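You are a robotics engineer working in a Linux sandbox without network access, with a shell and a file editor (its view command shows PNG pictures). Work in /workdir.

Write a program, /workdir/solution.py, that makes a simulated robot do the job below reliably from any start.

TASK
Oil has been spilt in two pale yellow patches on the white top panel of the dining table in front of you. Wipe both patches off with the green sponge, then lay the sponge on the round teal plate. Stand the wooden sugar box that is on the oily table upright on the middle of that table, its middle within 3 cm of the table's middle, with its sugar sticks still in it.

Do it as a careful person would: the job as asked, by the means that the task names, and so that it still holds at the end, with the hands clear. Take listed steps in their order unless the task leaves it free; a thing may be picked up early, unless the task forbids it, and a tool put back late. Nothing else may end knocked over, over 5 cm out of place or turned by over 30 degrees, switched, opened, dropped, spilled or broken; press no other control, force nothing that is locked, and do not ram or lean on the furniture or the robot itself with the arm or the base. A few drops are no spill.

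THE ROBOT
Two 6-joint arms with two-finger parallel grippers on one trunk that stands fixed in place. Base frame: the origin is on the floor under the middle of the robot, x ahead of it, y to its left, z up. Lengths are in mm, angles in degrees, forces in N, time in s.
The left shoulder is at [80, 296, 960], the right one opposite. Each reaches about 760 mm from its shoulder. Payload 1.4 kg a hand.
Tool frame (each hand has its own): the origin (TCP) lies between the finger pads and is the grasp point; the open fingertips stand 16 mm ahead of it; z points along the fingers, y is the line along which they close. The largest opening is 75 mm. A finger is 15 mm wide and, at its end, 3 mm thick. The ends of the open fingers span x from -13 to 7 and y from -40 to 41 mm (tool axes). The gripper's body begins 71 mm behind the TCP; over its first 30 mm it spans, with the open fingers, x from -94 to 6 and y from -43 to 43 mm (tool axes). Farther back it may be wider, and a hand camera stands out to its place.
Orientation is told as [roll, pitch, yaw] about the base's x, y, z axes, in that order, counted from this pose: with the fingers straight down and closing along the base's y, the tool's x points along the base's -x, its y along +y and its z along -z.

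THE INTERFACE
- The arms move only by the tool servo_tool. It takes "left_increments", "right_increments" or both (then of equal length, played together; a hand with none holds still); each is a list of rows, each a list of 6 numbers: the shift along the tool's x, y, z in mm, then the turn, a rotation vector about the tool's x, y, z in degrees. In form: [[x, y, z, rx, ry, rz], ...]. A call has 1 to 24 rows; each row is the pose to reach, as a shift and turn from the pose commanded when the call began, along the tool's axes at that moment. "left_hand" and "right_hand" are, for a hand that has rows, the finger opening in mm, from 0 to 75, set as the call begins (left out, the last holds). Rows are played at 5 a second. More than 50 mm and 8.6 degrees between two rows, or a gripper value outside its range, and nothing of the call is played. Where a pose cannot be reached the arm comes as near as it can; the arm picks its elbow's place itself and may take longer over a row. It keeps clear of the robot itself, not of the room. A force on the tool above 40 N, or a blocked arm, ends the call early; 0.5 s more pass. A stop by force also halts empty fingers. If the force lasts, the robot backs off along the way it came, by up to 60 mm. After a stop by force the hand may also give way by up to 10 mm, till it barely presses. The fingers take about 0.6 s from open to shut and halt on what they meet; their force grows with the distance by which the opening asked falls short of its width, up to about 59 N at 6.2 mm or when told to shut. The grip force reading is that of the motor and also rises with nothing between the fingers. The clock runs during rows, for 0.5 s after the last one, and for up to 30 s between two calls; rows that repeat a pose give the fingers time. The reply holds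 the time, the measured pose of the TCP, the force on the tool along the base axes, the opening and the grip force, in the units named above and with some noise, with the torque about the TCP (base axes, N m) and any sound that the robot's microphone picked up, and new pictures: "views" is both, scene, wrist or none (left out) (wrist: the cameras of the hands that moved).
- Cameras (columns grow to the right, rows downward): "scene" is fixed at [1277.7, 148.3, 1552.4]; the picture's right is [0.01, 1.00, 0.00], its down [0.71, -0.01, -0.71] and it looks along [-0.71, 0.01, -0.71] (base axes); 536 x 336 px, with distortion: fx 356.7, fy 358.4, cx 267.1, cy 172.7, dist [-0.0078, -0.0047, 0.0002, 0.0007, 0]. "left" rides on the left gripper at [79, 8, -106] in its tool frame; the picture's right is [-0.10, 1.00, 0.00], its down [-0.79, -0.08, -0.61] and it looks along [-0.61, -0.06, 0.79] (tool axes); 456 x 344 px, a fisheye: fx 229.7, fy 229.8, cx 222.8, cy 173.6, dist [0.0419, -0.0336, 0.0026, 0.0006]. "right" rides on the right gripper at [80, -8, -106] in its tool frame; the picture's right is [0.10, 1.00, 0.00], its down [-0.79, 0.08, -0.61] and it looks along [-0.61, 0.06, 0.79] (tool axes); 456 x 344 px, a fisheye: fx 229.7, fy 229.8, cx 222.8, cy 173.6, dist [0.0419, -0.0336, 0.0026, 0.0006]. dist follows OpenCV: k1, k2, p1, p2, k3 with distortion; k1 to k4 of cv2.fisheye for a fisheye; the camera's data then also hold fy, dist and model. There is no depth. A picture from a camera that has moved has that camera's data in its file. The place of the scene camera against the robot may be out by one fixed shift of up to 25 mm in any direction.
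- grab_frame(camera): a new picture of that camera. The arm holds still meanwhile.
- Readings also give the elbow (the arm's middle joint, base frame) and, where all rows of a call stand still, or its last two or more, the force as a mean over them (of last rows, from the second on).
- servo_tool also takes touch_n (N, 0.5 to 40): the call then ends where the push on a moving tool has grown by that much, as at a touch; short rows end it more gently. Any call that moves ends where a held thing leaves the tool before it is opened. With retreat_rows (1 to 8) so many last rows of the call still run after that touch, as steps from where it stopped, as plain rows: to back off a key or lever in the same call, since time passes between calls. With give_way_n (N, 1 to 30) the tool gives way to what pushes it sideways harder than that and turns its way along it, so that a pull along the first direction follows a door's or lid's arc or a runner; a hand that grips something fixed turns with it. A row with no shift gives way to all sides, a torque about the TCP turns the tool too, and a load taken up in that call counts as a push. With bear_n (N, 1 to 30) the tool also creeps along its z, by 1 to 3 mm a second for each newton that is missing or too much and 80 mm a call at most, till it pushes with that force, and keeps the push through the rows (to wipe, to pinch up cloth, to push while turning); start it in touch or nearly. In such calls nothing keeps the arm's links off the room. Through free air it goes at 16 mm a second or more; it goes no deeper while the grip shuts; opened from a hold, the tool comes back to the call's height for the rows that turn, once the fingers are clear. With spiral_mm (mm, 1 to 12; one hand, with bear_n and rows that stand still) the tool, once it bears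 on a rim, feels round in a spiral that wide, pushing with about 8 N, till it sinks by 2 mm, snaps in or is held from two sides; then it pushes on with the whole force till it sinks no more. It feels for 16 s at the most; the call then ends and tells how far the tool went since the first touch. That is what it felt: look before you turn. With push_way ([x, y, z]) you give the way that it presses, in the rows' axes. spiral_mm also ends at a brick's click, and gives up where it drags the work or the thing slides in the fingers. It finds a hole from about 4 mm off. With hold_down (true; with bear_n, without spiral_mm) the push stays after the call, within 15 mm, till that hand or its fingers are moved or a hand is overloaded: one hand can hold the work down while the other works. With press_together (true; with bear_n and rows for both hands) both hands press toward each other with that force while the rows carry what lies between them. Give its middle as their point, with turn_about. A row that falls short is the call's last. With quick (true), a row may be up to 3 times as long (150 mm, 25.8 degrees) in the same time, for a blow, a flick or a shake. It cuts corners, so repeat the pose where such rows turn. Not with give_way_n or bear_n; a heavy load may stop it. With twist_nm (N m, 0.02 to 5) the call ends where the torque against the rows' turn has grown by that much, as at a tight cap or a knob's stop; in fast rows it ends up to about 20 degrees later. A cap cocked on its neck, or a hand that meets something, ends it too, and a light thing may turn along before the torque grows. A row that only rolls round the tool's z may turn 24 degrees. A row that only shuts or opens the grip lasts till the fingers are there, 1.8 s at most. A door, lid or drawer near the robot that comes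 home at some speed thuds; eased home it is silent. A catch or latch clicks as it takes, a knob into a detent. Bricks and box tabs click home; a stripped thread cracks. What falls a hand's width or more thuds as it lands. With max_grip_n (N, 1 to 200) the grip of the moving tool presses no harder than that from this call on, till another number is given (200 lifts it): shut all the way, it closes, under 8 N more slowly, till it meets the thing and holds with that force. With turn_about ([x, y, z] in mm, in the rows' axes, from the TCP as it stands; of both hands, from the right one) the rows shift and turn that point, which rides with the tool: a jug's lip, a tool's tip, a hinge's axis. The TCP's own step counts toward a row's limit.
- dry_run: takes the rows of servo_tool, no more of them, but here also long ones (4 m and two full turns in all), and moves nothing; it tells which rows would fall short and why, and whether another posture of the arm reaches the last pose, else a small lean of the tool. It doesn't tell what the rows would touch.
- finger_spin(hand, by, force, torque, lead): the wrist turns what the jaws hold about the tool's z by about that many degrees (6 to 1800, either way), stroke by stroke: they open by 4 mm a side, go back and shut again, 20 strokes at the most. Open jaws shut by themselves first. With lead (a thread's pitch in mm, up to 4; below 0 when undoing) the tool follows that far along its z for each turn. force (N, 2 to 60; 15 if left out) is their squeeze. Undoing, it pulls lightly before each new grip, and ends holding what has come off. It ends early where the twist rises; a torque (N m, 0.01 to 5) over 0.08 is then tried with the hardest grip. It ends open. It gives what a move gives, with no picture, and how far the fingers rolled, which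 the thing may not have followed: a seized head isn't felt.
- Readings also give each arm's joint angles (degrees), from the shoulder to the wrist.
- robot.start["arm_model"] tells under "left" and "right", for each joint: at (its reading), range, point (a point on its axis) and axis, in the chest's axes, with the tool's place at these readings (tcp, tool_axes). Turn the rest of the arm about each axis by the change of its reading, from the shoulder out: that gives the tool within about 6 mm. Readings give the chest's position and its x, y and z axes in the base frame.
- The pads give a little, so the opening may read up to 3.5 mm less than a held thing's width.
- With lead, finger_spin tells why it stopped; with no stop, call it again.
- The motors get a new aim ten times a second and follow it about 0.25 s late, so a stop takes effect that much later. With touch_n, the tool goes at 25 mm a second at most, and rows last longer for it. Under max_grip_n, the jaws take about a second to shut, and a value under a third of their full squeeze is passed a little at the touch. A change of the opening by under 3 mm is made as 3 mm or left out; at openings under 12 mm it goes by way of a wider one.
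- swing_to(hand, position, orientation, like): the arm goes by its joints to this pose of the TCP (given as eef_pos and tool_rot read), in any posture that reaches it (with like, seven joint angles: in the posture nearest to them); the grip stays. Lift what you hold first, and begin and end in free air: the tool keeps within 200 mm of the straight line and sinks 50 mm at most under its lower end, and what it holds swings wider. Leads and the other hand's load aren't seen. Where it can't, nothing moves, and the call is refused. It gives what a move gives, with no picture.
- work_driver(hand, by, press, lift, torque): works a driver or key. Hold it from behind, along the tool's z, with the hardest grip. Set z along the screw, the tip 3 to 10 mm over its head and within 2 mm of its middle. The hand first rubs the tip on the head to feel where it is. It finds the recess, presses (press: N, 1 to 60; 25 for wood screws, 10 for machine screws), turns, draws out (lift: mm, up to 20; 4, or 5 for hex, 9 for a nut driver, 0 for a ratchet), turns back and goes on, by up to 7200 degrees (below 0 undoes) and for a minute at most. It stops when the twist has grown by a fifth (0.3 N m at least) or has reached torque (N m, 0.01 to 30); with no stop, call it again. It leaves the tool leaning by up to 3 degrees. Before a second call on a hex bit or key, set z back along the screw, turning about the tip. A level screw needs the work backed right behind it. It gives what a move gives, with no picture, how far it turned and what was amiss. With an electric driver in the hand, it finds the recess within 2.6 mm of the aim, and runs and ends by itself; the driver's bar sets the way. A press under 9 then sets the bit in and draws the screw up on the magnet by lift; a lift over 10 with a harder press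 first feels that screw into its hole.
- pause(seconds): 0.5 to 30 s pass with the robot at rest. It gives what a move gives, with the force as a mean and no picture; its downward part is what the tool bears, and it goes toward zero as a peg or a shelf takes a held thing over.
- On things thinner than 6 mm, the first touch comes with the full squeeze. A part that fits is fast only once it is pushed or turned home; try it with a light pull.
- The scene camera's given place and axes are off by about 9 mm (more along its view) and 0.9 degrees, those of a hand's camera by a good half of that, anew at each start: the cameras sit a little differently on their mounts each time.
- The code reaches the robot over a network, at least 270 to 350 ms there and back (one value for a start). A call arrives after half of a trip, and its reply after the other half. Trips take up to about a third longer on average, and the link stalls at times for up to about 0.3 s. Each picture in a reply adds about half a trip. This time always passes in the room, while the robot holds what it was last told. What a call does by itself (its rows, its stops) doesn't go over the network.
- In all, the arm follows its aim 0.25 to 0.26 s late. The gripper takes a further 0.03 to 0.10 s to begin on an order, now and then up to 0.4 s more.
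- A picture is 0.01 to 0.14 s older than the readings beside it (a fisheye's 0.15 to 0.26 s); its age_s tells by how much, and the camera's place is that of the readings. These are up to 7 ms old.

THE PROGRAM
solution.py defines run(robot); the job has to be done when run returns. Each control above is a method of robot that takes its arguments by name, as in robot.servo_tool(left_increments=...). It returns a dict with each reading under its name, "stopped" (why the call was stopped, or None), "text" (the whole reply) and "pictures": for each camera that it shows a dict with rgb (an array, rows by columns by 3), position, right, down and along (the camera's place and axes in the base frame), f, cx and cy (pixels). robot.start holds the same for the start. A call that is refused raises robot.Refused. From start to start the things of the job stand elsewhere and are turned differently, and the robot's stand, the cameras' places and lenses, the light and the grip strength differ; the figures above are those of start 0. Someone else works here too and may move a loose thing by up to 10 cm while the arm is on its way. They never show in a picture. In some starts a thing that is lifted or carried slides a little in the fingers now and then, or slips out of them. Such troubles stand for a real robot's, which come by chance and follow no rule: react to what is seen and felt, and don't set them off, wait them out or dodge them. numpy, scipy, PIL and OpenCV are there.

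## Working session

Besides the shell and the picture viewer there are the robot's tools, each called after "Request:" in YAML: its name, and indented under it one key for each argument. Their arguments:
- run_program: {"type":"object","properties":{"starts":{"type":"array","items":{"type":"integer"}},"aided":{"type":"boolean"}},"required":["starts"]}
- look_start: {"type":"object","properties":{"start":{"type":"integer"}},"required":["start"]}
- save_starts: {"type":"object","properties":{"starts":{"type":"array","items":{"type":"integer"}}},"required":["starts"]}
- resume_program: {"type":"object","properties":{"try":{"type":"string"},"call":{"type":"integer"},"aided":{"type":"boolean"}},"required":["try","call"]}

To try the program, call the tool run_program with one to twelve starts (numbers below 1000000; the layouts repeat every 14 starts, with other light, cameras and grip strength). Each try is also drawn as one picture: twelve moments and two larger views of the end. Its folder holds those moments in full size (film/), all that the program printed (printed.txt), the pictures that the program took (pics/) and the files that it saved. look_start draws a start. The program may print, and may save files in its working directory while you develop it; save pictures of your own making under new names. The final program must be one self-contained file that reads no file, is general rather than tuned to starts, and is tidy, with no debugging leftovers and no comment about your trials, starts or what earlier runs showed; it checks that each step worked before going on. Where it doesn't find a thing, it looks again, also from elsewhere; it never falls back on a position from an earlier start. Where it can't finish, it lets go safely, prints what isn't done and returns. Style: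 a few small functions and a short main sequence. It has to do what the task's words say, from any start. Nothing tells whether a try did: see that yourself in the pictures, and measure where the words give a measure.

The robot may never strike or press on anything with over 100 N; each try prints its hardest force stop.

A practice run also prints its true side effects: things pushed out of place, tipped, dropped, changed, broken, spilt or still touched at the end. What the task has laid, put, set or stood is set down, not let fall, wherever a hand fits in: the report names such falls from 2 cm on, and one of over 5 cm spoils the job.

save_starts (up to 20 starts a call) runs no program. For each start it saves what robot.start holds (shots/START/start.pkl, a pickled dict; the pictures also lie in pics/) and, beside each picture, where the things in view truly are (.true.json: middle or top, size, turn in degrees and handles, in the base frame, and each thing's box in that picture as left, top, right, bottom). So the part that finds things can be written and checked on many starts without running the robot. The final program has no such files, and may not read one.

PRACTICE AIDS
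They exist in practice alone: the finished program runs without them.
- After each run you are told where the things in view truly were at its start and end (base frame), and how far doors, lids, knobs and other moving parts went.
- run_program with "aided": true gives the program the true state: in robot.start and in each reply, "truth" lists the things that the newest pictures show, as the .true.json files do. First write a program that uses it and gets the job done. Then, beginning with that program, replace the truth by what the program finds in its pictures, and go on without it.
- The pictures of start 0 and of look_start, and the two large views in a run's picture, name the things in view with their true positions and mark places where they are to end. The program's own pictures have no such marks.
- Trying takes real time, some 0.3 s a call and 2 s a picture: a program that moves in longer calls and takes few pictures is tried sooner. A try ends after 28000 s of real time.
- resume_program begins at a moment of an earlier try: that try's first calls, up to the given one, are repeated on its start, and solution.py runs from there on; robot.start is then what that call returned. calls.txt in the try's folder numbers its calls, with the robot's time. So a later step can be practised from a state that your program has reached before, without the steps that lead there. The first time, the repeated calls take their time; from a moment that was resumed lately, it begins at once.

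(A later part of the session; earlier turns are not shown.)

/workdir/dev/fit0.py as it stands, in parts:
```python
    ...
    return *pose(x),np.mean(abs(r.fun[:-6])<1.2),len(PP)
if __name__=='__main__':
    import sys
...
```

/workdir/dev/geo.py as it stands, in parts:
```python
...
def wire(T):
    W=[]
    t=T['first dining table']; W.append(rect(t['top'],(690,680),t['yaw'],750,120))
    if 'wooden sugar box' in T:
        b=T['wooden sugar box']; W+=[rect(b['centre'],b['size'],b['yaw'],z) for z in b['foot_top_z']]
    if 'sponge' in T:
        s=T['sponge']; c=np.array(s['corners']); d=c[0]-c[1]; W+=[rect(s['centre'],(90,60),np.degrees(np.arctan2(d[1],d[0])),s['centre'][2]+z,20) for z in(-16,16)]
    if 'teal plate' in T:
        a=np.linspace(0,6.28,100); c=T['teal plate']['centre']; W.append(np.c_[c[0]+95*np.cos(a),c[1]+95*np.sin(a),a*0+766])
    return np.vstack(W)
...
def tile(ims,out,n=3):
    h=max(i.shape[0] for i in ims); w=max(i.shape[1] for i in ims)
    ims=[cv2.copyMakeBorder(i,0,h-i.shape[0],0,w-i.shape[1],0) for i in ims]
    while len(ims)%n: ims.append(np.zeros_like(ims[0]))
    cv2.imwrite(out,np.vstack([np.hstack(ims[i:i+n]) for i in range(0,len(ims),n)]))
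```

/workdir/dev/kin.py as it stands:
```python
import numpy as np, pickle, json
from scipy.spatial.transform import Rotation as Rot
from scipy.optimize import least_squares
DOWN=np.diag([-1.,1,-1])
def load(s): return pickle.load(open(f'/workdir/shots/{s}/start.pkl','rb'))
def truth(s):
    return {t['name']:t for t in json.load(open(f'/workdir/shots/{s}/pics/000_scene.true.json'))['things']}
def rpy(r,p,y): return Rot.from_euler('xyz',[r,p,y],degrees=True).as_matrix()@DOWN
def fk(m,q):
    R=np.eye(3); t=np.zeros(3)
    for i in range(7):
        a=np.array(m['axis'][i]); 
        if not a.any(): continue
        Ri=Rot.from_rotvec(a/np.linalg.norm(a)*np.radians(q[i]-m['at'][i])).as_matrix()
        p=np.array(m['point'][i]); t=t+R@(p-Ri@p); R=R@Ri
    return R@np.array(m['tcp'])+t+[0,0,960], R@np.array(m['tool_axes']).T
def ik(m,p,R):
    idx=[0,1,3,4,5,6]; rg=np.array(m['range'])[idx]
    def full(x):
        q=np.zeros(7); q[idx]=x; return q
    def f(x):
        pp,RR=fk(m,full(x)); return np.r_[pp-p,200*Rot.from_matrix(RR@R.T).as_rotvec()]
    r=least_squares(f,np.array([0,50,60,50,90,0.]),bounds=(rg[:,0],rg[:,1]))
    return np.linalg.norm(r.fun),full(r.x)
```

View /workdir/dev/m2.png

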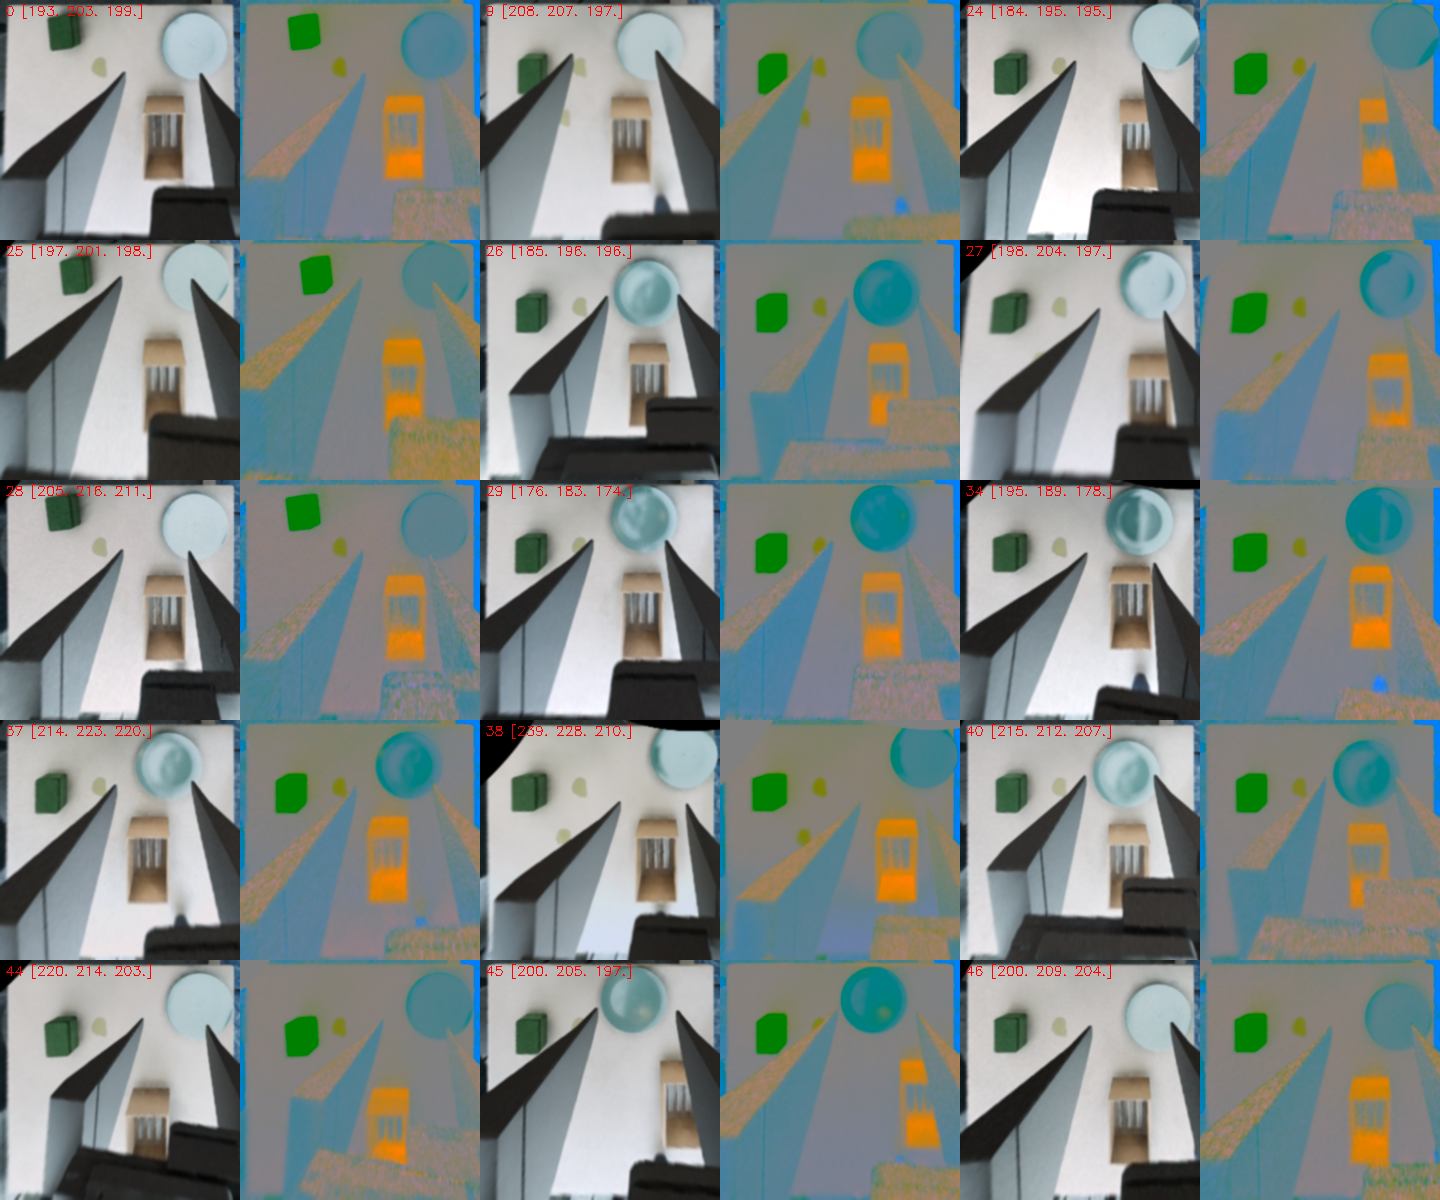

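```bash
cd /workdir/dev; cat > see.py <<'E'
import cv2
import numpy as np
from scipy.spatial import ConvexHull
from scipy.spatial.transform import Rotation

TOP = 750.0


def turn(vector):
    return Rotation.from_rotvec(vector, degrees=True).as_matrix()


def prism(length, width, low, high, radius=0.0):
    """Corners of an upright block with rounded edges, about its middle."""
    angles = np.radians(np.arange(0, 91, 15 if radius > 20 else 45))
    arc = np.c_[length / 2 + radius * (np.cos(angles) - 1), width / 2 + radius * (np.sin(angles) - 1)]
    ring = np.unique(np.vstack([arc * (sx, sy) for sx in (-1, 1) for sy in (-1, 1)]).round(2), axis=0)
    return np.vstack([np.c_[ring, np.full(len(ring), z)] for z in (low, high)])


SHAPES = {
    "table": prism(690, 680, -24, 0),
    "sponge": prism(90, 60, 1, 32, 7),
    "plate": np.vstack([prism(190, 190, 14, 16, 95), prism(120, 120, 0, 1, 60)]),
    "box": prism(170, 110, 0, 55),
    "mug": prism(72, 72, 0, 65, 36),
}


def placed(name, pose):
    """Corners of a thing that stands at pose = (x, y, yaw)."""
    return SHAPES[name] @ turn([0, 0, pose[2]]).T + [pose[0], pose[1], TOP]


def outside(rays, corners):
    """By what angle rays from the origin miss a convex body; below 0 they hit it."""
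    planes = ConvexHull(np.vstack([corners, np.zeros(3)])).equations
    return (rays @ planes[np.abs(planes[:, 3]) < 1e-6, :3].T).max(axis=-1)


def robust_fit(errors, spread, widest):
    """Parameters (expected within spread of zero) that null most errors, and the errors left."""
    spread = np.array(spread, float)
    x, unit = np.zeros(len(spread)), np.eye(len(spread))
    for scale in np.geomspace(widest, 1.5, 14).tolist() + [1.5] * 3:
        e = errors(x * spread)
        slope = np.array([errors((x + 0.01 * d) * spread) - e for d in unit]) / 0.01
        weighted = slope / (1 + (e / scale) ** 2) ** 2 / (2 * scale) ** 2
        x -= np.linalg.solve(weighted @ slope.T + unit, weighted @ e + x)
    return x * spread, errors(x * spread)


def blobs(mask, least):
    """Connected parts of a mask with at least so many pixels, the largest first."""
    _, labels, stats, _ = cv2.connectedComponentsWithStats(mask.astype(np.uint8))
    areas = stats[1:, cv2.CC_STAT_AREA]
    return [labels == i + 1 for i in np.argsort(-areas) if areas[i] >= least]


def morph(mask, operation, size):
    kernel = cv2.getStructuringElement(cv2.MORPH_ELLIPSE, (size, size))
    return cv2.morphologyEx(mask.astype(np.uint8), operation, kernel) > 0


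class View:
    """A picture with its camera's place, its pixels' rays and their colours against the white top."""

    def __init__(self, picture):
        self.rgb = cv2.GaussianBlur(picture["rgb"].astype(np.float32), (0, 0), 0.7)
        self.eye = np.array(picture["position"], float)
        self.axes = Rotation.from_matrix(np.transpose([picture[k] for k in ("right", "down", "along")])).as_matrix()
        self.focal = picture["f"]
        height, width = self.rgb.shape[:2]
        self.pixels = np.dstack(np.meshgrid(np.arange(width), np.arange(height))).astype(float)
        lens = np.array([[self.focal, 0, picture["cx"]], [0, picture["fy"], picture["cy"]], [0, 0, 1]])
        undistort = (cv2.fisheye if picture["model"] == "fisheye" else cv2).undistortPoints
        flat = undistort(self.pixels.reshape(-1, 1, 2), lens, np.array(picture["dist"], float))
        rays = np.dstack([flat.reshape(height, width, 2), np.ones((height, width))])
        self.rays = rays / np.linalg.norm(rays, axis=2, keepdims=True)
        self.hidden = self.rays[..., 2] < 0.47
        self.hidden[[0, -1]] = self.hidden[:, [0, -1]] = True

    def covered_by(self, corners, margin=0):
        return outside(self.rays, (corners - self.eye) @ self.axes) * self.focal < margin

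    def on_plane(self, mask, height):
        """Where the rays of these pixels meet a level plane so far above the top."""
        rays = self.rays[mask] @ self.axes.T
        return self.eye[:2] + rays[:, :2] * ((TOP + height - self.eye[2]) / np.minimum(rays[:, 2:], -0.01))

    def classify(self, table):
        """Divide out the top's shading and colour cast, then sort the pixels by colour."""
        colour = np.log(self.rgb + 10)
        u, v = (self.pixels / self.focal - 1).transpose(2, 0, 1)
        terms = np.dstack([u * 0 + 1, u, v, u * u, u * v, v * v])
        top = self.covered_by(placed("table", table)) & ~self.hidden
        self.masks = {}
        if top.sum() < 2000:
            return False
        seen, basis = colour[top][::5], terms[top][::5]
        usual = np.median(seen[seen[:, 1] > np.median(seen[:, 1]) - 0.1], axis=0)
        rest = seen - usual
        for limit in (0.3, 0.2, 0.15, 0.12):
            bare = (np.abs(rest[:, 1]) < limit) & (np.ptp(rest, axis=1) < limit / 3)
            b = basis[bare]
            shading = np.linalg.solve(b.T @ b + np.eye(6) * 3, b.T @ (seen[bare] - usual))
            rest = seen - usual - basis @ shading
        red, green, blue = (colour - usual - np.clip(terms @ shading, -0.5, 0.3)).transpose(2, 0, 1)
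        warm, cool = red - green, blue - green
        self.masks = {
            "table": np.minimum(red, blue) > -0.5,
            "sponge": (warm < -0.2) & (cool < -0.2) & (cool < warm / 2),
            "plate": (warm < -0.045) & (cool > warm / 3 - 0.02) & (cool < 0.02 - warm / 2) & (green > -0.9),
            "box": (warm > 0.045) & (cool < -0.04) & (warm > -cool / 3) & (green > -1.6),
            "mug": (cool > 0.12) & (blue - red > 0.25),
            "oil": (cool < -0.045) & (np.abs(warm) < -cool / 3) & (green > -0.4),
        }
        self.warm, self.cool, self.light = warm, cool, green
        return True

    def outline(self, mask):
        """Rays along the outer edge of a mask, except where something hides it."""
        contours = cv2.findContours(mask.astype(np.uint8), cv2.RETR_EXTERNAL, cv2.CHAIN_APPROX_NONE)[0]
        u, v = np.vstack([c[:, 0] for c in contours] + [np.zeros((0, 2), int)]).T
        return self.rays[v, u][~morph(self.hidden, cv2.MORPH_DILATE, 5)[v, u]]

    def misfit(self, rays, corners, change=np.zeros(6), pivot=None):
        """Pixels between an outline and a body, with the camera shifted and turned about a pivot."""
        pivot = self.eye if pivot is None else pivot
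        spin = turn(change[3:6])
        eye = pivot + spin @ (self.eye - pivot) + change[:3]
        return outside(rays, (corners - eye) @ spin @ self.axes) * self.focal + 0.5

    def adjust(self, change, pivot=None):
        pivot = self.eye if pivot is None else pivot
        spin = turn(change[3:6])
        self.eye, self.axes = pivot + spin @ (self.eye - pivot) + change[:3], spin @ self.axes

    def table_edge(self, table):
        white = morph(self.masks["table"] & ~self.hidden, cv2.MORPH_OPEN, 5)
        top = self.covered_by(placed("table", table))
        parts = [part for part in blobs(white, 300) if (part & top).sum() > 300]
        return self.outline(sum(parts, np.zeros_like(white)))

    def find(self, name, table):
        """Pose and outline of a thing on the table, or None."""
        mask = morph(self.masks[name] & ~self.hidden, cv2.MORPH_OPEN, 2 if name == "box" else 3)
        high = SHAPES[name][:, 2].max()
        room = placed("table", table)
        mask &= self.covered_by(np.vstack([room, room + [0, 0, 24 + high * (name != "mug")]]), 4 * (name != "mug"))
        best = None
        for part in blobs(morph(mask, cv2.MORPH_CLOSE, 5), 60)[:3]:
            rays = self.outline(part)
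            middle = np.median(self.on_plane(part, high / 2), axis=0)
            for yaw in (0, 45, 90, -45) if name in ("sponge", "box") else (0,):
                start = np.r_[middle, yaw]
                x, e = robust_fit(lambda x: self.misfit(rays, placed(name, start + x)), (60, 60, 30), 15)
                shape = self.covered_by(placed(name, start + x)) & ~self.hidden
                overlap = (shape & part).sum() / (shape | part).sum()
                score = overlap * np.mean(1 / (1 + (e / 2) ** 2))
                if len(rays) > 20 and (best is None or score > best[0]):
                    best = score, start + x, rays
        return best


def gripper_bodies(gap):
    """Convex parts of the gripper, a little oversize, in the tool frame."""
    fingers = [np.array([[x, side * (gap / 2 + y), z] for x, z, thick in
                         ((10, 19, 6), (-13, 19, 6), (13, -56, 36), (-75, -56, 36)) for y in (-3, thick)])
               for side in (-1, 1)]
    return fingers + [np.array([[x, y, z] for x in (-100, 16) for y in (-75, 75) for z in (-53, -200)])]
E
cat > t_grip.py <<'E'
from geo import *
import see
ims=[]
for s,h in ((6,'right'),(7,'right'),(8,'right'),(0,'left'),(4,'left'),(7,'left')):
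    d=load(s); p=d['pictures'][h]; R=rpy(*d[h+'_tool_rot']); t=np.array(d[h+'_eef_pos'])
    v=see.View(p); m=v.hidden.copy()
    for b in see.gripper_bodies(75): m|=v.covered_by(b@R.T+t)
    im=p['rgb'][:,:,::-1].copy(); im[m&~see.morph(m,cv2.MORPH_ERODE,3)]=(0,0,255); ims.append(im)
tile(ims,'m1.png',3)
E
python3 t_grip.py
```

```text
(no output)
```

View /workdir/dev/m1.png

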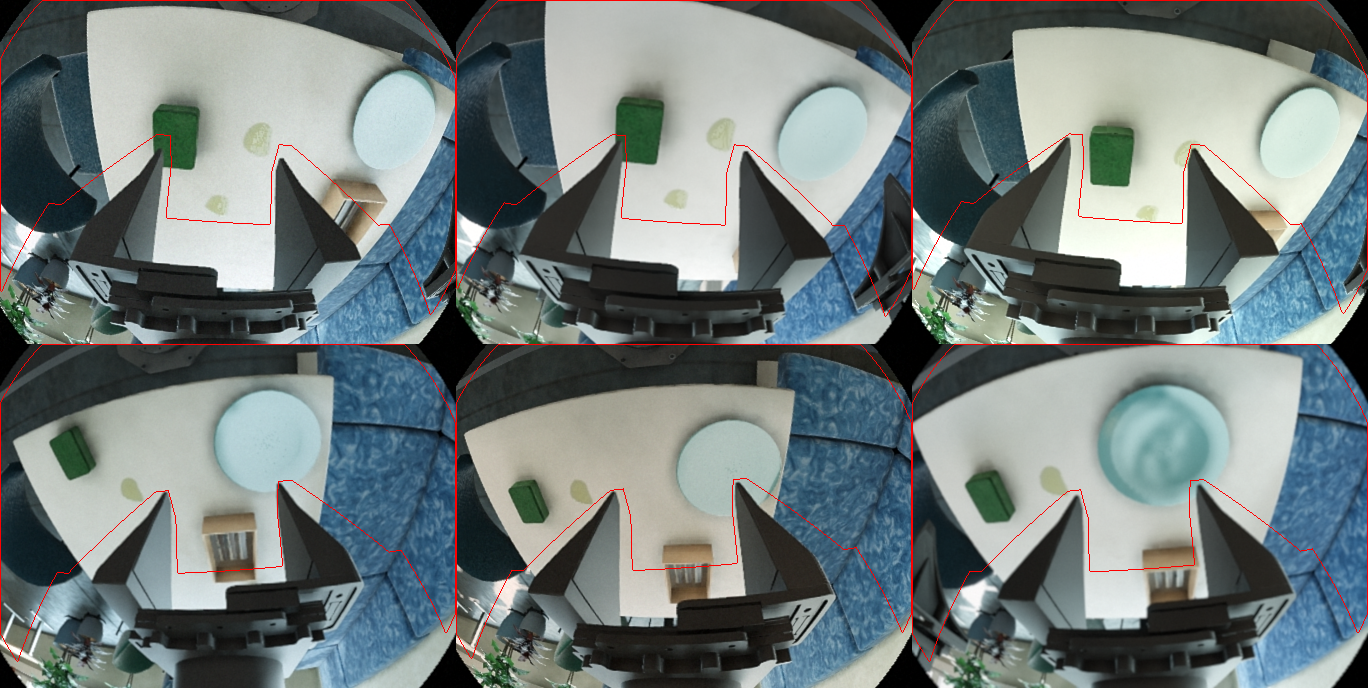

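```bash
cd /workdir/dev; python3 - <<'E'
s=open('see.py').read()
i=s.index('def gripper_bodies')
s=s[:i]+'''def gripper_bodies(gap):
    """Convex parts of the gripper, a little oversize, in the tool frame."""
    fingers = [np.array([[x, side * (gap / 2 + y), z] for x, z, thick in
                         ((9, 18, 5), (-10, 18, 5), (9, -62, 30), (-75, -62, 30)) for y in (-2, thick)])
               for side in (-1, 1)]
    return fingers + [np.array([[x, y, z] for x in (-100, 9) for y in (-70, 70) for z in (-60, -200)])]


TIPS = np.array([[6.0, -39.0, 15.0], [6.0, 39.0, 15.0]])

def mount_error(view, place, axes):
    """How far a hand camera sits from its stated place (tool frame), judged by the open fingertips."""
    red, green, blue = view.rgb.transpose(2, 0, 1)
    seen = []
    for tip in TIPS:
        way = (place + axes @ tip - view.eye) @ view.axes
        near = view.rays @ way > np.cos(0.09) * np.linalg.norm(way)
        dark = near & (green < 0.55 * np.percentile(green[near], 80))
        rows = np.nonzero(dark)[0]
        if len(rows) < 20:
            return None
        apex = dark & (view.pixels[..., 1] < rows.min() + 3)
        if not 4 <= apex.sum() <= 21 or (morph(apex, cv2.MORPH_DILATE, 5) & ~near).any():
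            return None
        seen.append(axes.T @ view.axes @ view.rays[apex].mean(axis=0))
    across = [np.eye(3) - np.outer(ray, ray) / (ray @ ray) for ray in seen]
    eye = np.linalg.solve(sum(across), sum(a @ tip for a, tip in zip(across, TIPS)))
    return eye - axes.T @ (view.eye - place)
'''
open('see.py','w').write(s)
E
cat > t_grip.py <<'E'
from geo import *
import see
ims=[]; E={'left':[],'right':[]}
for s in range(60):
  for h in ('left','right'):
    d=load(s); p=d['pictures'][h]; R=rpy(*d[h+'_tool_rot']); t=np.array(d[h+'_eef_pos'])
    v=see.View(p); e=see.mount_error(v,t,R)
    if e is None: continue
    E[h].append(e); v.eye+=R@e
    m=v.hidden.copy()
    for b in see.gripper_bodies(75): m|=v.covered_by(b@R.T+t)
    im=p['rgb'][:,:,::-1].copy(); im[m&~see.morph(m,cv2.MORPH_ERODE,3)]=(0,0,255); ims.append(im)
    if np.linalg.norm(e)>11: print(s,h,e.round(1))
for h in E: print(h,len(E[h]),np.mean(E[h],0).round(1),np.median(E[h],0).round(1),np.std(E[h],0).round(1))
tile(ims[::5][:9],'m1.png',3)
E
python3 t_grip.py
```

```text
0 left [  3.1   1.5 -11.4]
9 left [-6.7  3.1  8.7]
19 left [-4.8 -0.6 11.6]
20 right [-9.2  4.5 15. ]
23 left [-7.7 -5.   7.6]
25 left [-11.3  -2.5  11.5]
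44 left [  6.1  -5.3 -10.8]
49 left [-9.7 -4.1  8.3]
59 left [ 6.1 -6.4 -9.6]
left 57 [0.2 0.  0.6] [ 0.7 -0.4  0.3] [4.3 3.4 4.9]
right 9 [-0.9  1.9  3.5] [-0.6  1.9  3.7] [5.2 2.9 5.3]
```

View /workdir/dev/m1.png

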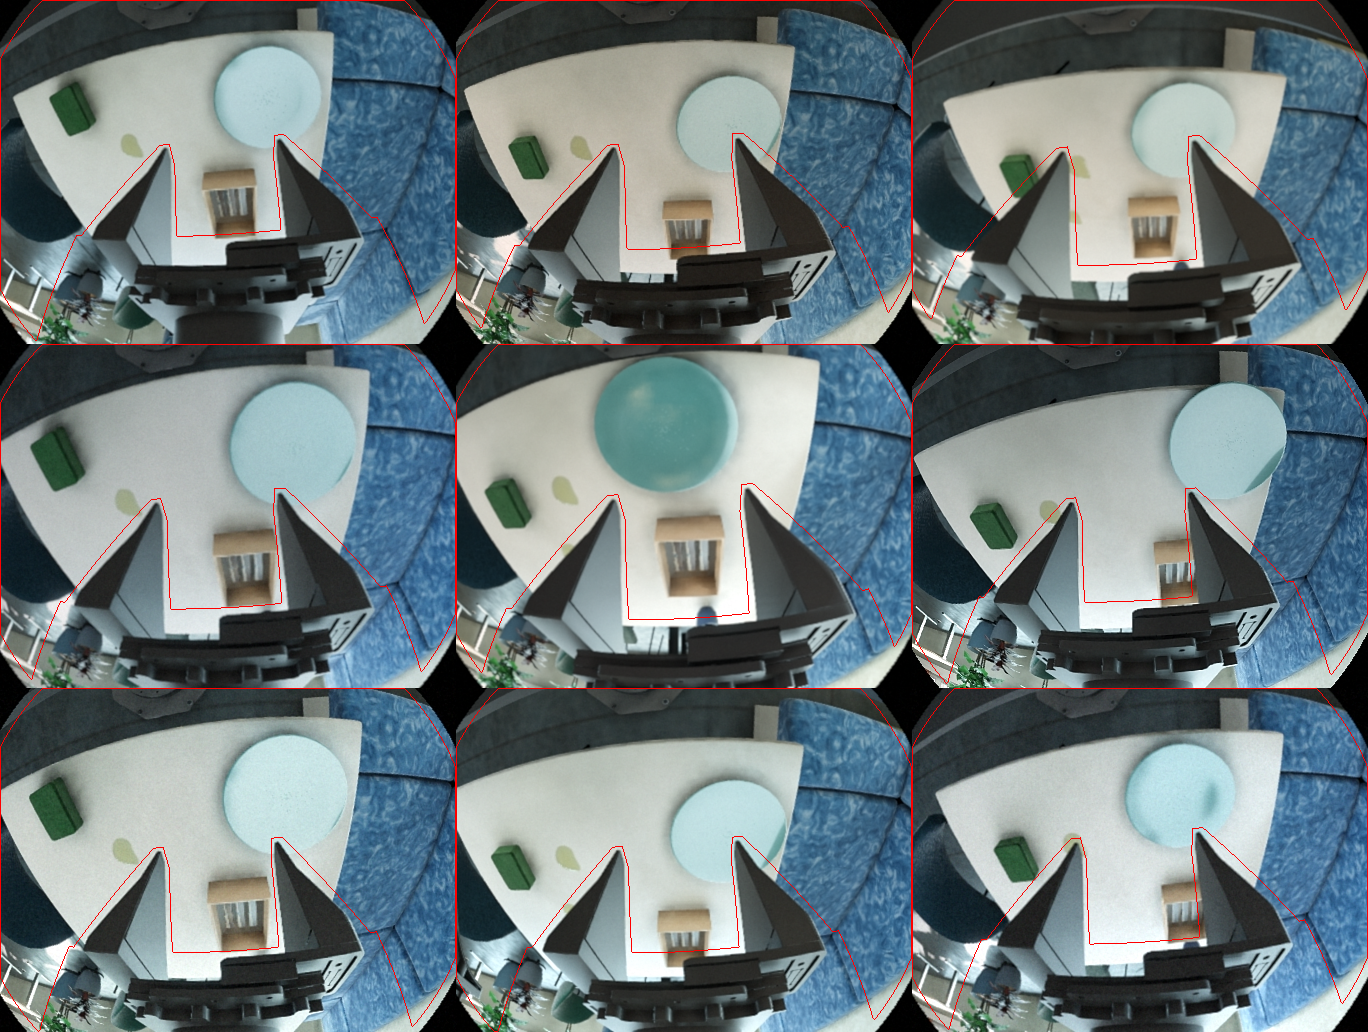

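```bash
cd /workdir/dev; cat >> see.py <<'E'


def find_table(view):
    """Pose of the table; the scene view is moved so that it fits."""
    dim = view.rgb.min(axis=2)
    white = dim > 0.7 * np.percentile(dim, 90)
    cells = np.arange(-100, 1400, 10), np.arange(-800, 800, 10)
    votes = np.histogram2d(*view.on_plane(np.ones_like(white), 0).T, cells, weights=white.ravel() - 0.5)[0]
    score = cv2.blur(np.sign(votes), (68, 69), borderType=cv2.BORDER_CONSTANT)
    i, j = np.unravel_index(score.argmax(), score.shape)
    table = np.array([cells[0][i], cells[1][j], 0.0])
    if not view.classify(table):
        return None
    edge = view.table_edge(table)
    x, e = robust_fit(lambda x: view.misfit(edge, placed("table", table + x[6:]), x), [15] * 3 + [0.6] * 3 + [100, 100, 10], 20)
    view.adjust(x)
    return table + x[6:], (np.abs(e) < 2).sum(), len(e)
E
cat > t_scene.py <<'E'
from geo import *
import see,time
def rel(T,name):
    c=np.array(T['first dining table']['top'][:2])
    if name=='sponge':
        s=T['sponge']; k=np.array(s['corners']); d=k[0]-k[1]; return np.r_[s['centre'][:2]-c,np.degrees(np.arctan2(d[1],d[0]))]
    t=T[{'plate':'teal plate','box':'wooden sugar box'}[name]]; return np.r_[t['centre'][:2]-c,t['yaw'] if name=='box' else 0]
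def torel(table,pose):
    return np.r_[(see.turn([0,0,-table[2]])@np.r_[pose[:2]-table[:2],0])[:2],pose[2]-table[2]]
if __name__=='__main__':
  E={k:[] for k in('sponge','plate','box')}
  for s in range(60):
    t0=time.time(); v=see.View(load(s)['pictures']['scene']); T=truth(s)
    table,n,N=see.find_table(v); v.classify(table)
    o=f'{s} table {(table-np.r_[T["first dining table"]["top"][:2],0]).round(1)} {n}/{N}'
    for k in ('sponge','plate','box','mug'):
        f=v.find(k,table)
        if f is None: o+=f' {k} NONE'; continue
        e=torel(table,f[1])
        if k!='mug':
            e=e-rel(T,k); e[2]=(e[2]+90)%180-90; E[k].append(e)
        o+=f' | {k} {e[:3 if k in("sponge","box") else 2].round().astype(int)} {f[0]:.2f}'
    print(o,round(time.time()-t0,1))
  for k in E: print(k,np.mean(E[k],0).round(1),np.std(E[k],0).round(1),np.abs(E[k]).max(0).round(1))
E
OMP_NUM_THREADS=1 python3 t_scene.py
```

```text
0 table [28.4  5.4 -0. ] 525/691 | sponge [-5  0 -1] 0.95 | plate [ 5 -2] 0.57 | box [0 1 0] 0.90 | mug [207 194] 0.19 0.9
1 table [ 7.9  2.8 -0.2] 558/693 | sponge [-1  1  0] 0.83 | plate [ 9 -9] 0.51 | box [ 3 -1 -1] 0.79 | mug [225 204] 0.24 0.8
2 table [ 1.1  2.  -0.7] 518/691 | sponge [-2  0 -1] 0.87 | plate [9 0] 0.43 | box [-3  6  0] 0.91 | mug [234 194] 0.17 0.8
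3 table [16.5 12.5 -0.2] 487/764 | sponge [-1  1 -1] 0.83 | plate [ 16 -10] 0.48 | box [ 3 -2 -1] 0.65 | mug [231 203] 0.25 0.7
4 table [20.5  0.   0.4] 679/679 | sponge [0 1 0] 0.90 | plate [15  3] 0.51 | box [1 2 0] 0.86 | mug [215 155] 0.19 0.7
5 table [-1.9  8.5 -0.6] 674/773 | sponge [-1  0  1] 0.89 | plate [ 9 -2] 0.55 | box [5 3 1] 0.84 | mug [202 167] 0.18 0.7
6 table [ 9.8  3.5 -0.2] 517/670 | sponge [-2  2  1] 0.94 | plate [ 3 -6] 0.39 | box [ 2 -1  0] 0.41 | mug [217 195] 0.22 0.8
7 table [ 6.7  8.5 -0.1] 791/791 | sponge [-1  0  1] 0.84 | plate [14  0] 0.49 | box [4 2 0] 0.73 | mug [205 169] 0.18 0.7
8 table [12.4  2.7 -0.4] 569/682 | sponge [-3  0  0] 0.89 | plate [15 -2] 0.50 | box [18  1  0] 0.38 | mug [217 194] 0.19 0.9
9 table [-7.7 -9.   0.2] 647/964 | sponge [-1  0  0] 0.96 | plate [  3 -10] 0.63 | box [ 1 -5  2] 0.74 | mug [227 204] 0.23 0.8
10 table [-8.3  6.8  0.2] 542/637 | sponge [0 2 1] 0.92 | plate [16 -9] 0.45 | box [ 4 -1  0] 0.77 | mug [227 202] 0.25 0.7
11 table [18.5 -0.6 -0.5] 528/673 | sponge [-3  1  1] 0.79 | plate [9 2] 0.56 | box [-5  4 -1] 0.80 | mug [228 145] 0.24 0.6
12 table [ 1.2 10.   0.2] 627/786 | sponge [-2  0  0] 0.85 | plate [ 0 -4] 0.47 | box [ 0  0 -1] 0.43 | mug [224 200] 0.25 0.9
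13 table [-20.3  -6.    0.7] 810/914 | sponge [1 0 1] 0.78 | plate [25 -1] 0.42 | box [ 2  1 -1] 0.87 | mug [213 173] 0.20 0.9
14 table [2.5 2.  0.3] 529/744 | sponge [-3  2  0] 0.91 | plate [ 4 -4] 0.40 | box [ 0  0 -1] 0.70 | mug [226 201] 0.23 0.9
15 table [ -9.5 -17.1   0.9] 515/566 | sponge [-2  1  0] 0.85 | plate [  2 -12] 0.42 | box [-2 -1  0] 0.41 | mug [218 196] 0.23 0.7
16 table [-10.    7.2  -0.7] 610/712 | sponge [-1  0  0] 0.89 | plate [22 -7] 0.43 | box [ 2  0 -1] 0.80 | mug [223 198] 0.23 0.9
17 table [-7.5 12.7 -0.1] 641/777 | sponge [-1  0 -2] 0.93 | plate [12 -3] 0.54 | box [4 0 0] 0.69 | mug [225 199] 0.24 0.8
18 table [ 4.   3.4 -0.3] 634/787 | sponge [-2  1  0] 0.94 | plate [  7 -11] 0.39 | box [ 1 -3  0] 0.63 | mug [251 200] 0.21 0.8
19 table [ -8.2 -12.5   0.4] 492/690 | sponge [-1  2  1] 0.96 | plate [10 -5] 0.42 | box [ 4 -1  0] 0.71 | mug [232 205] 0.25 0.8
20 table [-7.4  9.8  0.8] 547/677 | sponge [-2  1  1] 0.93 | plate [-2  0] 0.60 | box [ 3 -1 -1] 0.87 | mug [227 201] 0.22 1.0
21 table [-18.  -17.1   0.8] 667/680 | sponge [ 0  0 -1] 0.93 | plate [11 -3] 0.50 | box [ 4 -1 -1] 0.80 | mug [224 197] 0.22 0.9
22 table [-6.3 10.5  0.1] 634/731 | sponge [0 1 1] 0.73 | plate [14  1] 0.53 | box [0 1 3] 0.57 | mug [204 158] 0.17 0.8
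23 table [10.5 -6.  -0. ] 653/763 | sponge [0 1 1] 0.87 | plate [11  2] 0.51 | box [2 2 0] 0.87 | mug [209 158] 0.17 0.7
24 table [ 10.7 -16.    0.7] 769/845 | sponge [0 0 0] 0.88 | plate [18 -2] 0.50 | box [ 3  2 -1] 0.91 | mug [219 190] 0.21 0.7
25 table [-0.7  1.  -0. ] 553/717 | sponge [-4  0  0] 0.89 | plate [20 -8] 0.46 | box [ 1  1 -2] 0.38 | mug [223 198] 0.21 0.8
26 table [-11.7 -10.3   0.4] 540/615 | sponge [-2  0 -1] 0.85 | plate [ 10 -13] 0.29 | box [ 3 -3  0] 0.82 | mug [217 192] 0.26 0.6
27 table [-2.5  5.4 -0. ] 691/1218 | sponge [-1 -1  0] 0.94 | plate [-4 -8] 0.51 | box [ 2 -6 -1] 0.81 | mug [253 199] 0.22 0.8
28 table [ 6.8  4.1 -0.4] 536/1165 | sponge [-1  0  0] 0.95 | plate [ 11 -13] 0.46 | box [-2 -3  1] 0.55 | mug [246 200] 0.22 0.8
29 table [ 4.6  6.  -0.4] 830/996 | sponge [-1  1 -1] 0.90 | plate [ 0 10] 0.50 | box [-4  4  0] 0.89 | mug [236 157] 0.21 0.7
30 table [-5.6 -0.2  0.4] 688/771 | sponge [-2  0  1] 0.82 | plate [15  0] 0.53 | box [2 3 2] 0.65 | mug [205 169] 0.17 0.6
31 table [ 9.8  1.8 -0.2] 578/867 | sponge [-1  2  0] 0.92 | plate [17 -6] 0.50 | box [ 2 -1 -1] 0.64 | mug [225 203] 0.24 0.9
32 table [ -5.2 -14.    0.7] 886/1055 | sponge [-1  0  0] 0.95 | plate [12 -3] 0.54 | box [ 4  1 -1] 0.90 | mug [220 193] 0.20 0.8
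33 table [-12.2   7.2   0.4] 607/741 | sponge [-1  0  0] 0.91 | plate [15 -4] 0.45 | box [ 1  0 -2] 0.75 | mug [224 197] 0.22 0.8
34 table [-3.1 10.7 -0. ] 814/1228 | sponge [-2  0  0] 0.94 | plate [  2 -13] 0.58 | box [ 2 -5  0] 0.90 | mug [228 203] 0.23 0.6
35 table [ 1.4 14.4 -0.2] 625/627 | sponge [-2  0 -1] 0.93 | plate [13 -3] 0.49 | box [ 2  1 -1] 0.62 | mug [243 170] 0.25 0.8
36 table [ 5.2 -0.6  0.1] 555/704 | sponge [-2  2  0] 0.86 | plate [15 -9] 0.41 | box [ 3 -1 -1] 0.71 | mug [229 204] 0.25 0.7
37 table [9.4 2.9 0. ] 510/769 | sponge [-1  1  0] 0.95 | plate [ 2 -4] 0.61 | box [ 3 -2  0] 0.76 | mug [217 195] 0.22 1.0
38 table [-7.5 -9.1  0. ] 535/1216 | sponge [0 0 1] 0.93 | plate [  2 -11] 0.46 | box [ 0 -5  0] 0.83 | mug [260 194] 0.20 0.9
39 table [10.3  4.5 -0.2] 611/745 | sponge [-4  0 -1] 0.91 | plate [10  3] 0.57 | box [2 2 0] 0.84 | mug [222 161] 0.22 0.5
40 table [19.5 14.3 -0.3] 576/624 | sponge [-1  0  0] 0.88 | plate [  6 -11] 0.33 | box [ 0 -3  0] 0.45 | mug [216 195] 0.22 0.8
41 table [ 0.5 27.  -1.2] 606/732 | sponge [0 0 0] 0.88 | plate [18 -8] 0.48 | box [ 2 -1 -1] 0.38 | mug [224 200] 0.23 0.8
42 table [-2.9  7.9 -0.9] 581/785 | sponge [-5  0  1] 0.94 | plate [16 -8] 0.48 | box [-1  2 -1] 0.69 | mug [225 198] 0.22 1.0
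43 table [ 8.9 -0.4 -0.2] 569/686 | sponge [-1  0  0] 0.89 | plate [-3 -4] 0.52 | box [-1  1 -1] 0.77 | mug [218 195] 0.20 0.9
44 table [0.5 9.3 0.2] 754/1792 | sponge [ 0 -1  0] 0.96 | plate [ -1 -11] 0.58 | box [ 0 -5 -1] 0.71 | mug [262 198] 0.19 0.7
45 table [-3.7  4.4 -0.2] 454/592 | sponge [-2  0  1] 0.95 | plate [ 2 -2] 0.35 | box [ 3 -6  2] 0.78 | mug [239 206] 0.24 0.8
46 table [13.8 11.3 -0.3] 590/590 | sponge [-2  2  0] 0.79 | plate [10  2] 0.53 | box [-6  4  0] 0.69 | mug [220 141] 0.23 0.5
47 table [19.7 -4.5  0.3] 496/763 | sponge [-2  1  0] 0.96 | plate [ 8 -8] 0.51 | box [ 1 -3  0] 0.72 | mug [233 204] 0.22 0.7
48 table [-7.2 14.2 -1.3] 752/855 | sponge [-1  0  0] 0.90 | plate [-1  7] 0.57 | box [3 3 0] 0.86 | mug [212 172] 0.20 0.5
49 table [ 2.5 -9.2  0.6] 914/919 | sponge [ 0  0 -1] 0.94 | plate [11 -1] 0.53 | box [1 2 0] 0.56 | mug [211 191] 0.17 0.8
50 table [ 2.9 -3.9  0.6] 581/701 | sponge [-1  1  0] 0.92 | plate [19 -6] 0.46 | box [ 2  1 -1] 0.69 | mug [224 201] 0.24 0.7
51 table [  2.4 -10.6  -0.9] 534/668 | sponge [-1  2  0] 0.95 | plate [ 9 -5] 0.34 | box [ 3  1 -1] 0.77 | mug [227 204] 0.22 0.9
52 table [-5.1  4.9 -0.4] 540/934 | sponge [-1  1  0] 0.90 | plate [ 18 -12] 0.43 | box [2 0 0] 0.59 | mug [232 202] 0.24 0.7
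53 table [ 5.2 21.1 -0.3] 501/644 | sponge [-2  2  3] 0.81 | plate [ 8 -1] 0.55 | box [-4  1 -1] 0.86 | mug [234 190] 0.18 0.7
54 table [2.  5.1 0.3] 766/857 | sponge [0 0 1] 0.75 | plate [-11   0] 0.69 | box [1 1 1] 0.42 | mug [213 183] 0.19 0.6
55 table [-2.5 -8.8  0.4] 668/771 | sponge [-2  1  1] 0.83 | plate [16  3] 0.50 | box [0 2 2] 0.61 | mug [224 162] 0.24 0.5
56 table [-4.8 -1.7  0.1] 523/682 | sponge [-5 -1 -1] 0.92 | plate [9 2] 0.57 | box [5 5 0] 0.71 | mug [241 194] 0.16 0.8
57 table [10.8 18.9 -0.2] 831/1294 | sponge [-1 -1 -1] 0.95 | plate [ -1 -10] 0.53 | box [ 2 -6  1] 0.81 | mug [253 201] 0.22 0.8
58 table [ 11.6 -11.5   0.4] 505/708 | sponge [-3 -1  1] 0.94 | plate [ 12 -15] 0.51 | box [-2 -4  1] 0.77 | mug [243 204] 0.21 0.8
59 table [ 7.4 -6.1  0.6] 807/906 | sponge [-1  0 -1] 0.91 | plate [11  0] 0.59 | box [ 6  1 -1] 0.86 | mug [222 195] 0.20 0.8
sponge [-1.5  0.4  0.1] [1.3 0.8 0.8] [5.4 2.3 2.9]
plate [ 9.2 -4.4  0.3] [7.2 5.4 2.3] [25.2 15.5  8.8]
box [ 1.6 -0.1 -0.2] [3.2 2.8 1. ] [18.2  6.2  3.3]
```

```bash
cd /workdir/dev; cat > vis.py <<'E'
from geo import *
import see
COL={'sponge':(0,255,0),'plate':(255,255,0),'box':(0,128,255),'mug':(255,0,0),'oil':(0,255,255)}
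def show(v,table,things,S=1,masks=True):
    im=v.rgb[:,:,::-1].clip(0,255).astype(np.uint8).copy()
    if masks:
        for k,c in COL.items():
            m=v.masks[k]&~v.hidden; im[m]=(im[m]*.4+np.array(c)*.6).astype(np.uint8)
    for k,p in [('table',table)]+list(things.items()):
        m=v.covered_by(see.placed(k,p)); im[m&~see.morph(m,cv2.MORPH_ERODE,3)]=(0,0,255)
    m=v.hidden; im[m&~see.morph(m,cv2.MORPH_ERODE,3)]=(255,0,255)
    return cv2.resize(im,None,fx=S,fy=S,interpolation=cv2.INTER_NEAREST)
if __name__=='__main__':
    import sys
    ims=[]
    for s in map(int,sys.argv[1:]):
        v=see.View(load(s)['pictures']['scene']); table=see.find_table(v)[0]; v.classify(table)
        th={k:v.find(k,table) for k in ('sponge','plate','box','mug')}
        ims.append(show(v,table,{k:f[1] for k,f in th.items() if f}))
    tile(ims,'m1.png')
E
python3 vis.py 13 16 8 26 40 44 25 27 45
```

```text
(no output)
```

View /workdir/dev/m1.png

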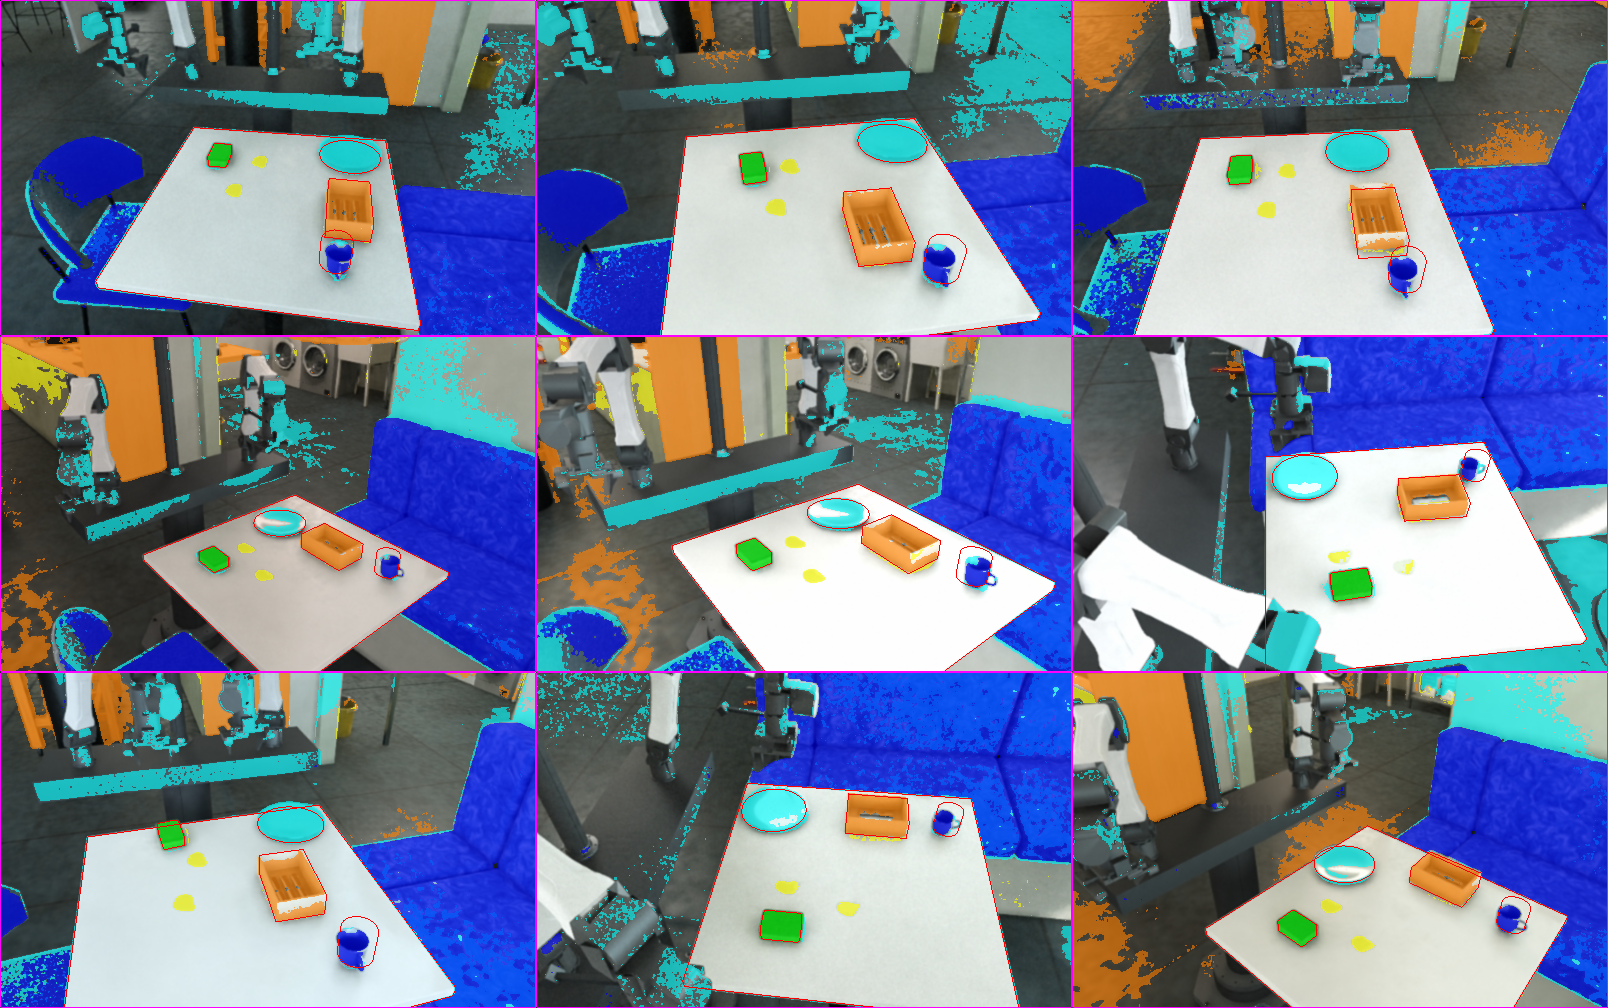

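```bash
cd /workdir/dev; python3 - <<'E'
s=open('see.py').read()
i=s.index('    def find(self'); j=s.index('def gripper_bodies')
s=s[:i]+'''    def find(self, name, table):
        """Pose and outline of a thing on the table, or None."""
        mask = morph(self.masks[name] & ~self.hidden, cv2.MORPH_OPEN, 2 if name == "box" else 3)
        best = None
        for part in blobs(morph(mask, cv2.MORPH_CLOSE, 5), 60):
            middle = np.median(self.on_plane(part, SHAPES[name][:, 2].max() / 2), axis=0)
            rays = self.outline(part)
            if len(rays) < 20 or (np.abs(turn([0, 0, -table[2]])[:2, :2] @ (middle - table[:2])) > (340, 335)).any():
                continue
            for yaw in (0, 45, 90, -45) if name in ("sponge", "box") else (0,):
                start = np.r_[middle, yaw]
                x, e = robust_fit(lambda x: self.misfit(rays, placed(name, start + x[:3])) - x[3], (60, 60, 30, 1), 15)
                shape = self.covered_by(placed(name, start + x[:3])) & ~self.hidden
                score = (shape & part).sum() / (shape | part).sum() * np.mean(1 / (1 + (e / 3) ** 2))
                if best is None or score > best[0]:
                    best = score, start + x[:3], rays, x[3]
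        return best


'''+s[j:]
s=s.replace('"mug": prism(72, 72, 0, 65, 36)','"mug": prism(56, 56, 0, 55, 28)').replace('prism(120, 120, 0, 1, 60)','prism(170, 170, 0, 1, 85)')
open('see.py','w').write(s)
E
sed -i 's/{f\[0\]:.2f}/{f[0]:.2f} {f[3]:.1f}/' t_scene.py; OMP_NUM_THREADS=1 python3 t_scene.py | cut -d'|' -f2- | awk 'NR%3==0 || NR>60'
```

```text
 sponge [-2  0  2] 0.90 -0.3 | plate [ 0 -1] 0.61 1.6 | box [-3  6  0] 0.94 -0.1 | mug [234 179] 0.39 -0.1 0.5
 sponge [-1  0  0] 0.92 -0.3 | plate [ 1 -1] 0.81 1.3 | box [5 3 0] 0.92 -0.6 | mug [214 173] 0.41 0.0 0.5
 sponge [-3  0 -1] 0.92 -0.3 | plate [2 0] 0.85 1.6 | box [15  1  0] 0.47 -0.8 | mug [226 183] 0.57 -0.7 0.7
 sponge [-2  1 -1] 0.85 -0.5 | plate [1 1] 0.85 1.5 | box [-3  4 -1] 0.90 -0.6 | mug [233 178] 0.52 -0.1 0.5
 sponge [-3  2  0] 0.94 -0.2 | plate [ 2 -3] 0.74 1.8 | box [ 3 -1  0] 0.83 -0.9 | mug [230 188] 0.58 -1.1 0.6
 sponge [-1  0 -2] 0.95 0.1 | plate [ 2 -1] 0.85 1.6 | box [4 0 0] 0.73 -0.4 | mug [231 183] 0.67 -0.7 0.5
 sponge [-2  1  1] 0.95 -0.0 | plate [ 0 -2] 0.84 1.3 | box [ 3 -1 -1] 0.92 -0.3 | mug [230 185] 0.62 -1.2 0.5
 sponge [0 0 0] 0.90 -0.3 | plate [1 0] 0.82 1.8 | box [2 2 0] 0.93 -0.4 | mug [232 177] 0.48 -0.3 0.5
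 sponge [-1  0  1] 0.90 -0.4 | plate [ 1 -7] 0.41 0.3 | box [ 5 -4  0] 0.90 -0.5 | mug [232 187] 0.68 -0.7 0.6
 sponge [-1  1  1] 0.93 -0.3 | plate [-1  3] 0.79 1.6 | box [-4  4  0] 0.94 -0.3 | mug [239 170] 0.61 -0.9 0.5
 sponge [-1  0  0] 0.96 -0.0 | plate [ 2 -1] 0.85 1.7 | box [ 4  1 -1] 0.95 -0.4 | mug [233 180] 0.64 -0.1 0.5
 sponge [-2  0 -1] 0.95 -0.1 | plate [ 1 -1] 0.80 2.0 | box [3 1 0] 0.69 -0.7 | mug [232 184] 0.63 -0.5 0.6
 sponge [0 0 1] 0.96 0.3 | plate [-3 -3] 0.51 1.8 | box [ 0 -5  0] 0.86 -0.3 | mug [241 189] 0.64 -1.5 0.6
 sponge [0 0 1] 0.92 -0.4 | plate [ 1 -2] 0.84 1.6 | box [ 5 -1  0] 0.45 -0.7 | mug [228 186] 0.56 -1.0 0.6
 sponge [ 0 -1  0] 0.98 -0.0 | plate [-2 -5] 0.79 1.0 | box [ 0 -5  0] 0.81 -0.7 | mug [239 189] 0.55 -1.5 0.7
 sponge [-2  1  1] 0.97 -0.1 | plate [ 1 -3] 0.79 1.4 | box [ 2 -3  1] 0.80 -0.6 | mug [231 188] 0.71 -1.4 0.6
 sponge [-1  1  1] 0.94 -0.2 | plate [ 3 -1] 0.83 1.7 | box [5 0 0] 0.82 -0.9 | mug [229 187] 0.57 -0.9 0.7
 sponge [-2  1  1] 0.86 -0.4 | plate [0 0] 0.84 1.6 | box [-4  1 -1] 0.92 -0.5 | mug [231 176] 0.43 -0.1 0.5
 sponge [-5 -1 -1] 0.93 -0.2 | plate [1 1] 0.85 1.5 | box [0 5 0] 0.80 -0.5 | mug [235 180] 0.40 -0.2 0.6
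 sponge [-1  0 -1] 0.94 -0.2 | plate [2 0] 0.87 1.3 | box [6 1 0] 0.90 -0.3 | mug [233 183] 0.61 -0.3 0.5
sponge [-1.4  0.4 -0.1] [1.3 0.8 1. ] [5.4 2.3 2.4]
plate [ 1.1 -1.7  0.4] [2.5 2.6 2.2] [10.3 12.6  5.5]
box [ 2.7 -0.4 -0. ] [2.8 2.8 0.5] [15.   6.4  1.5]
```

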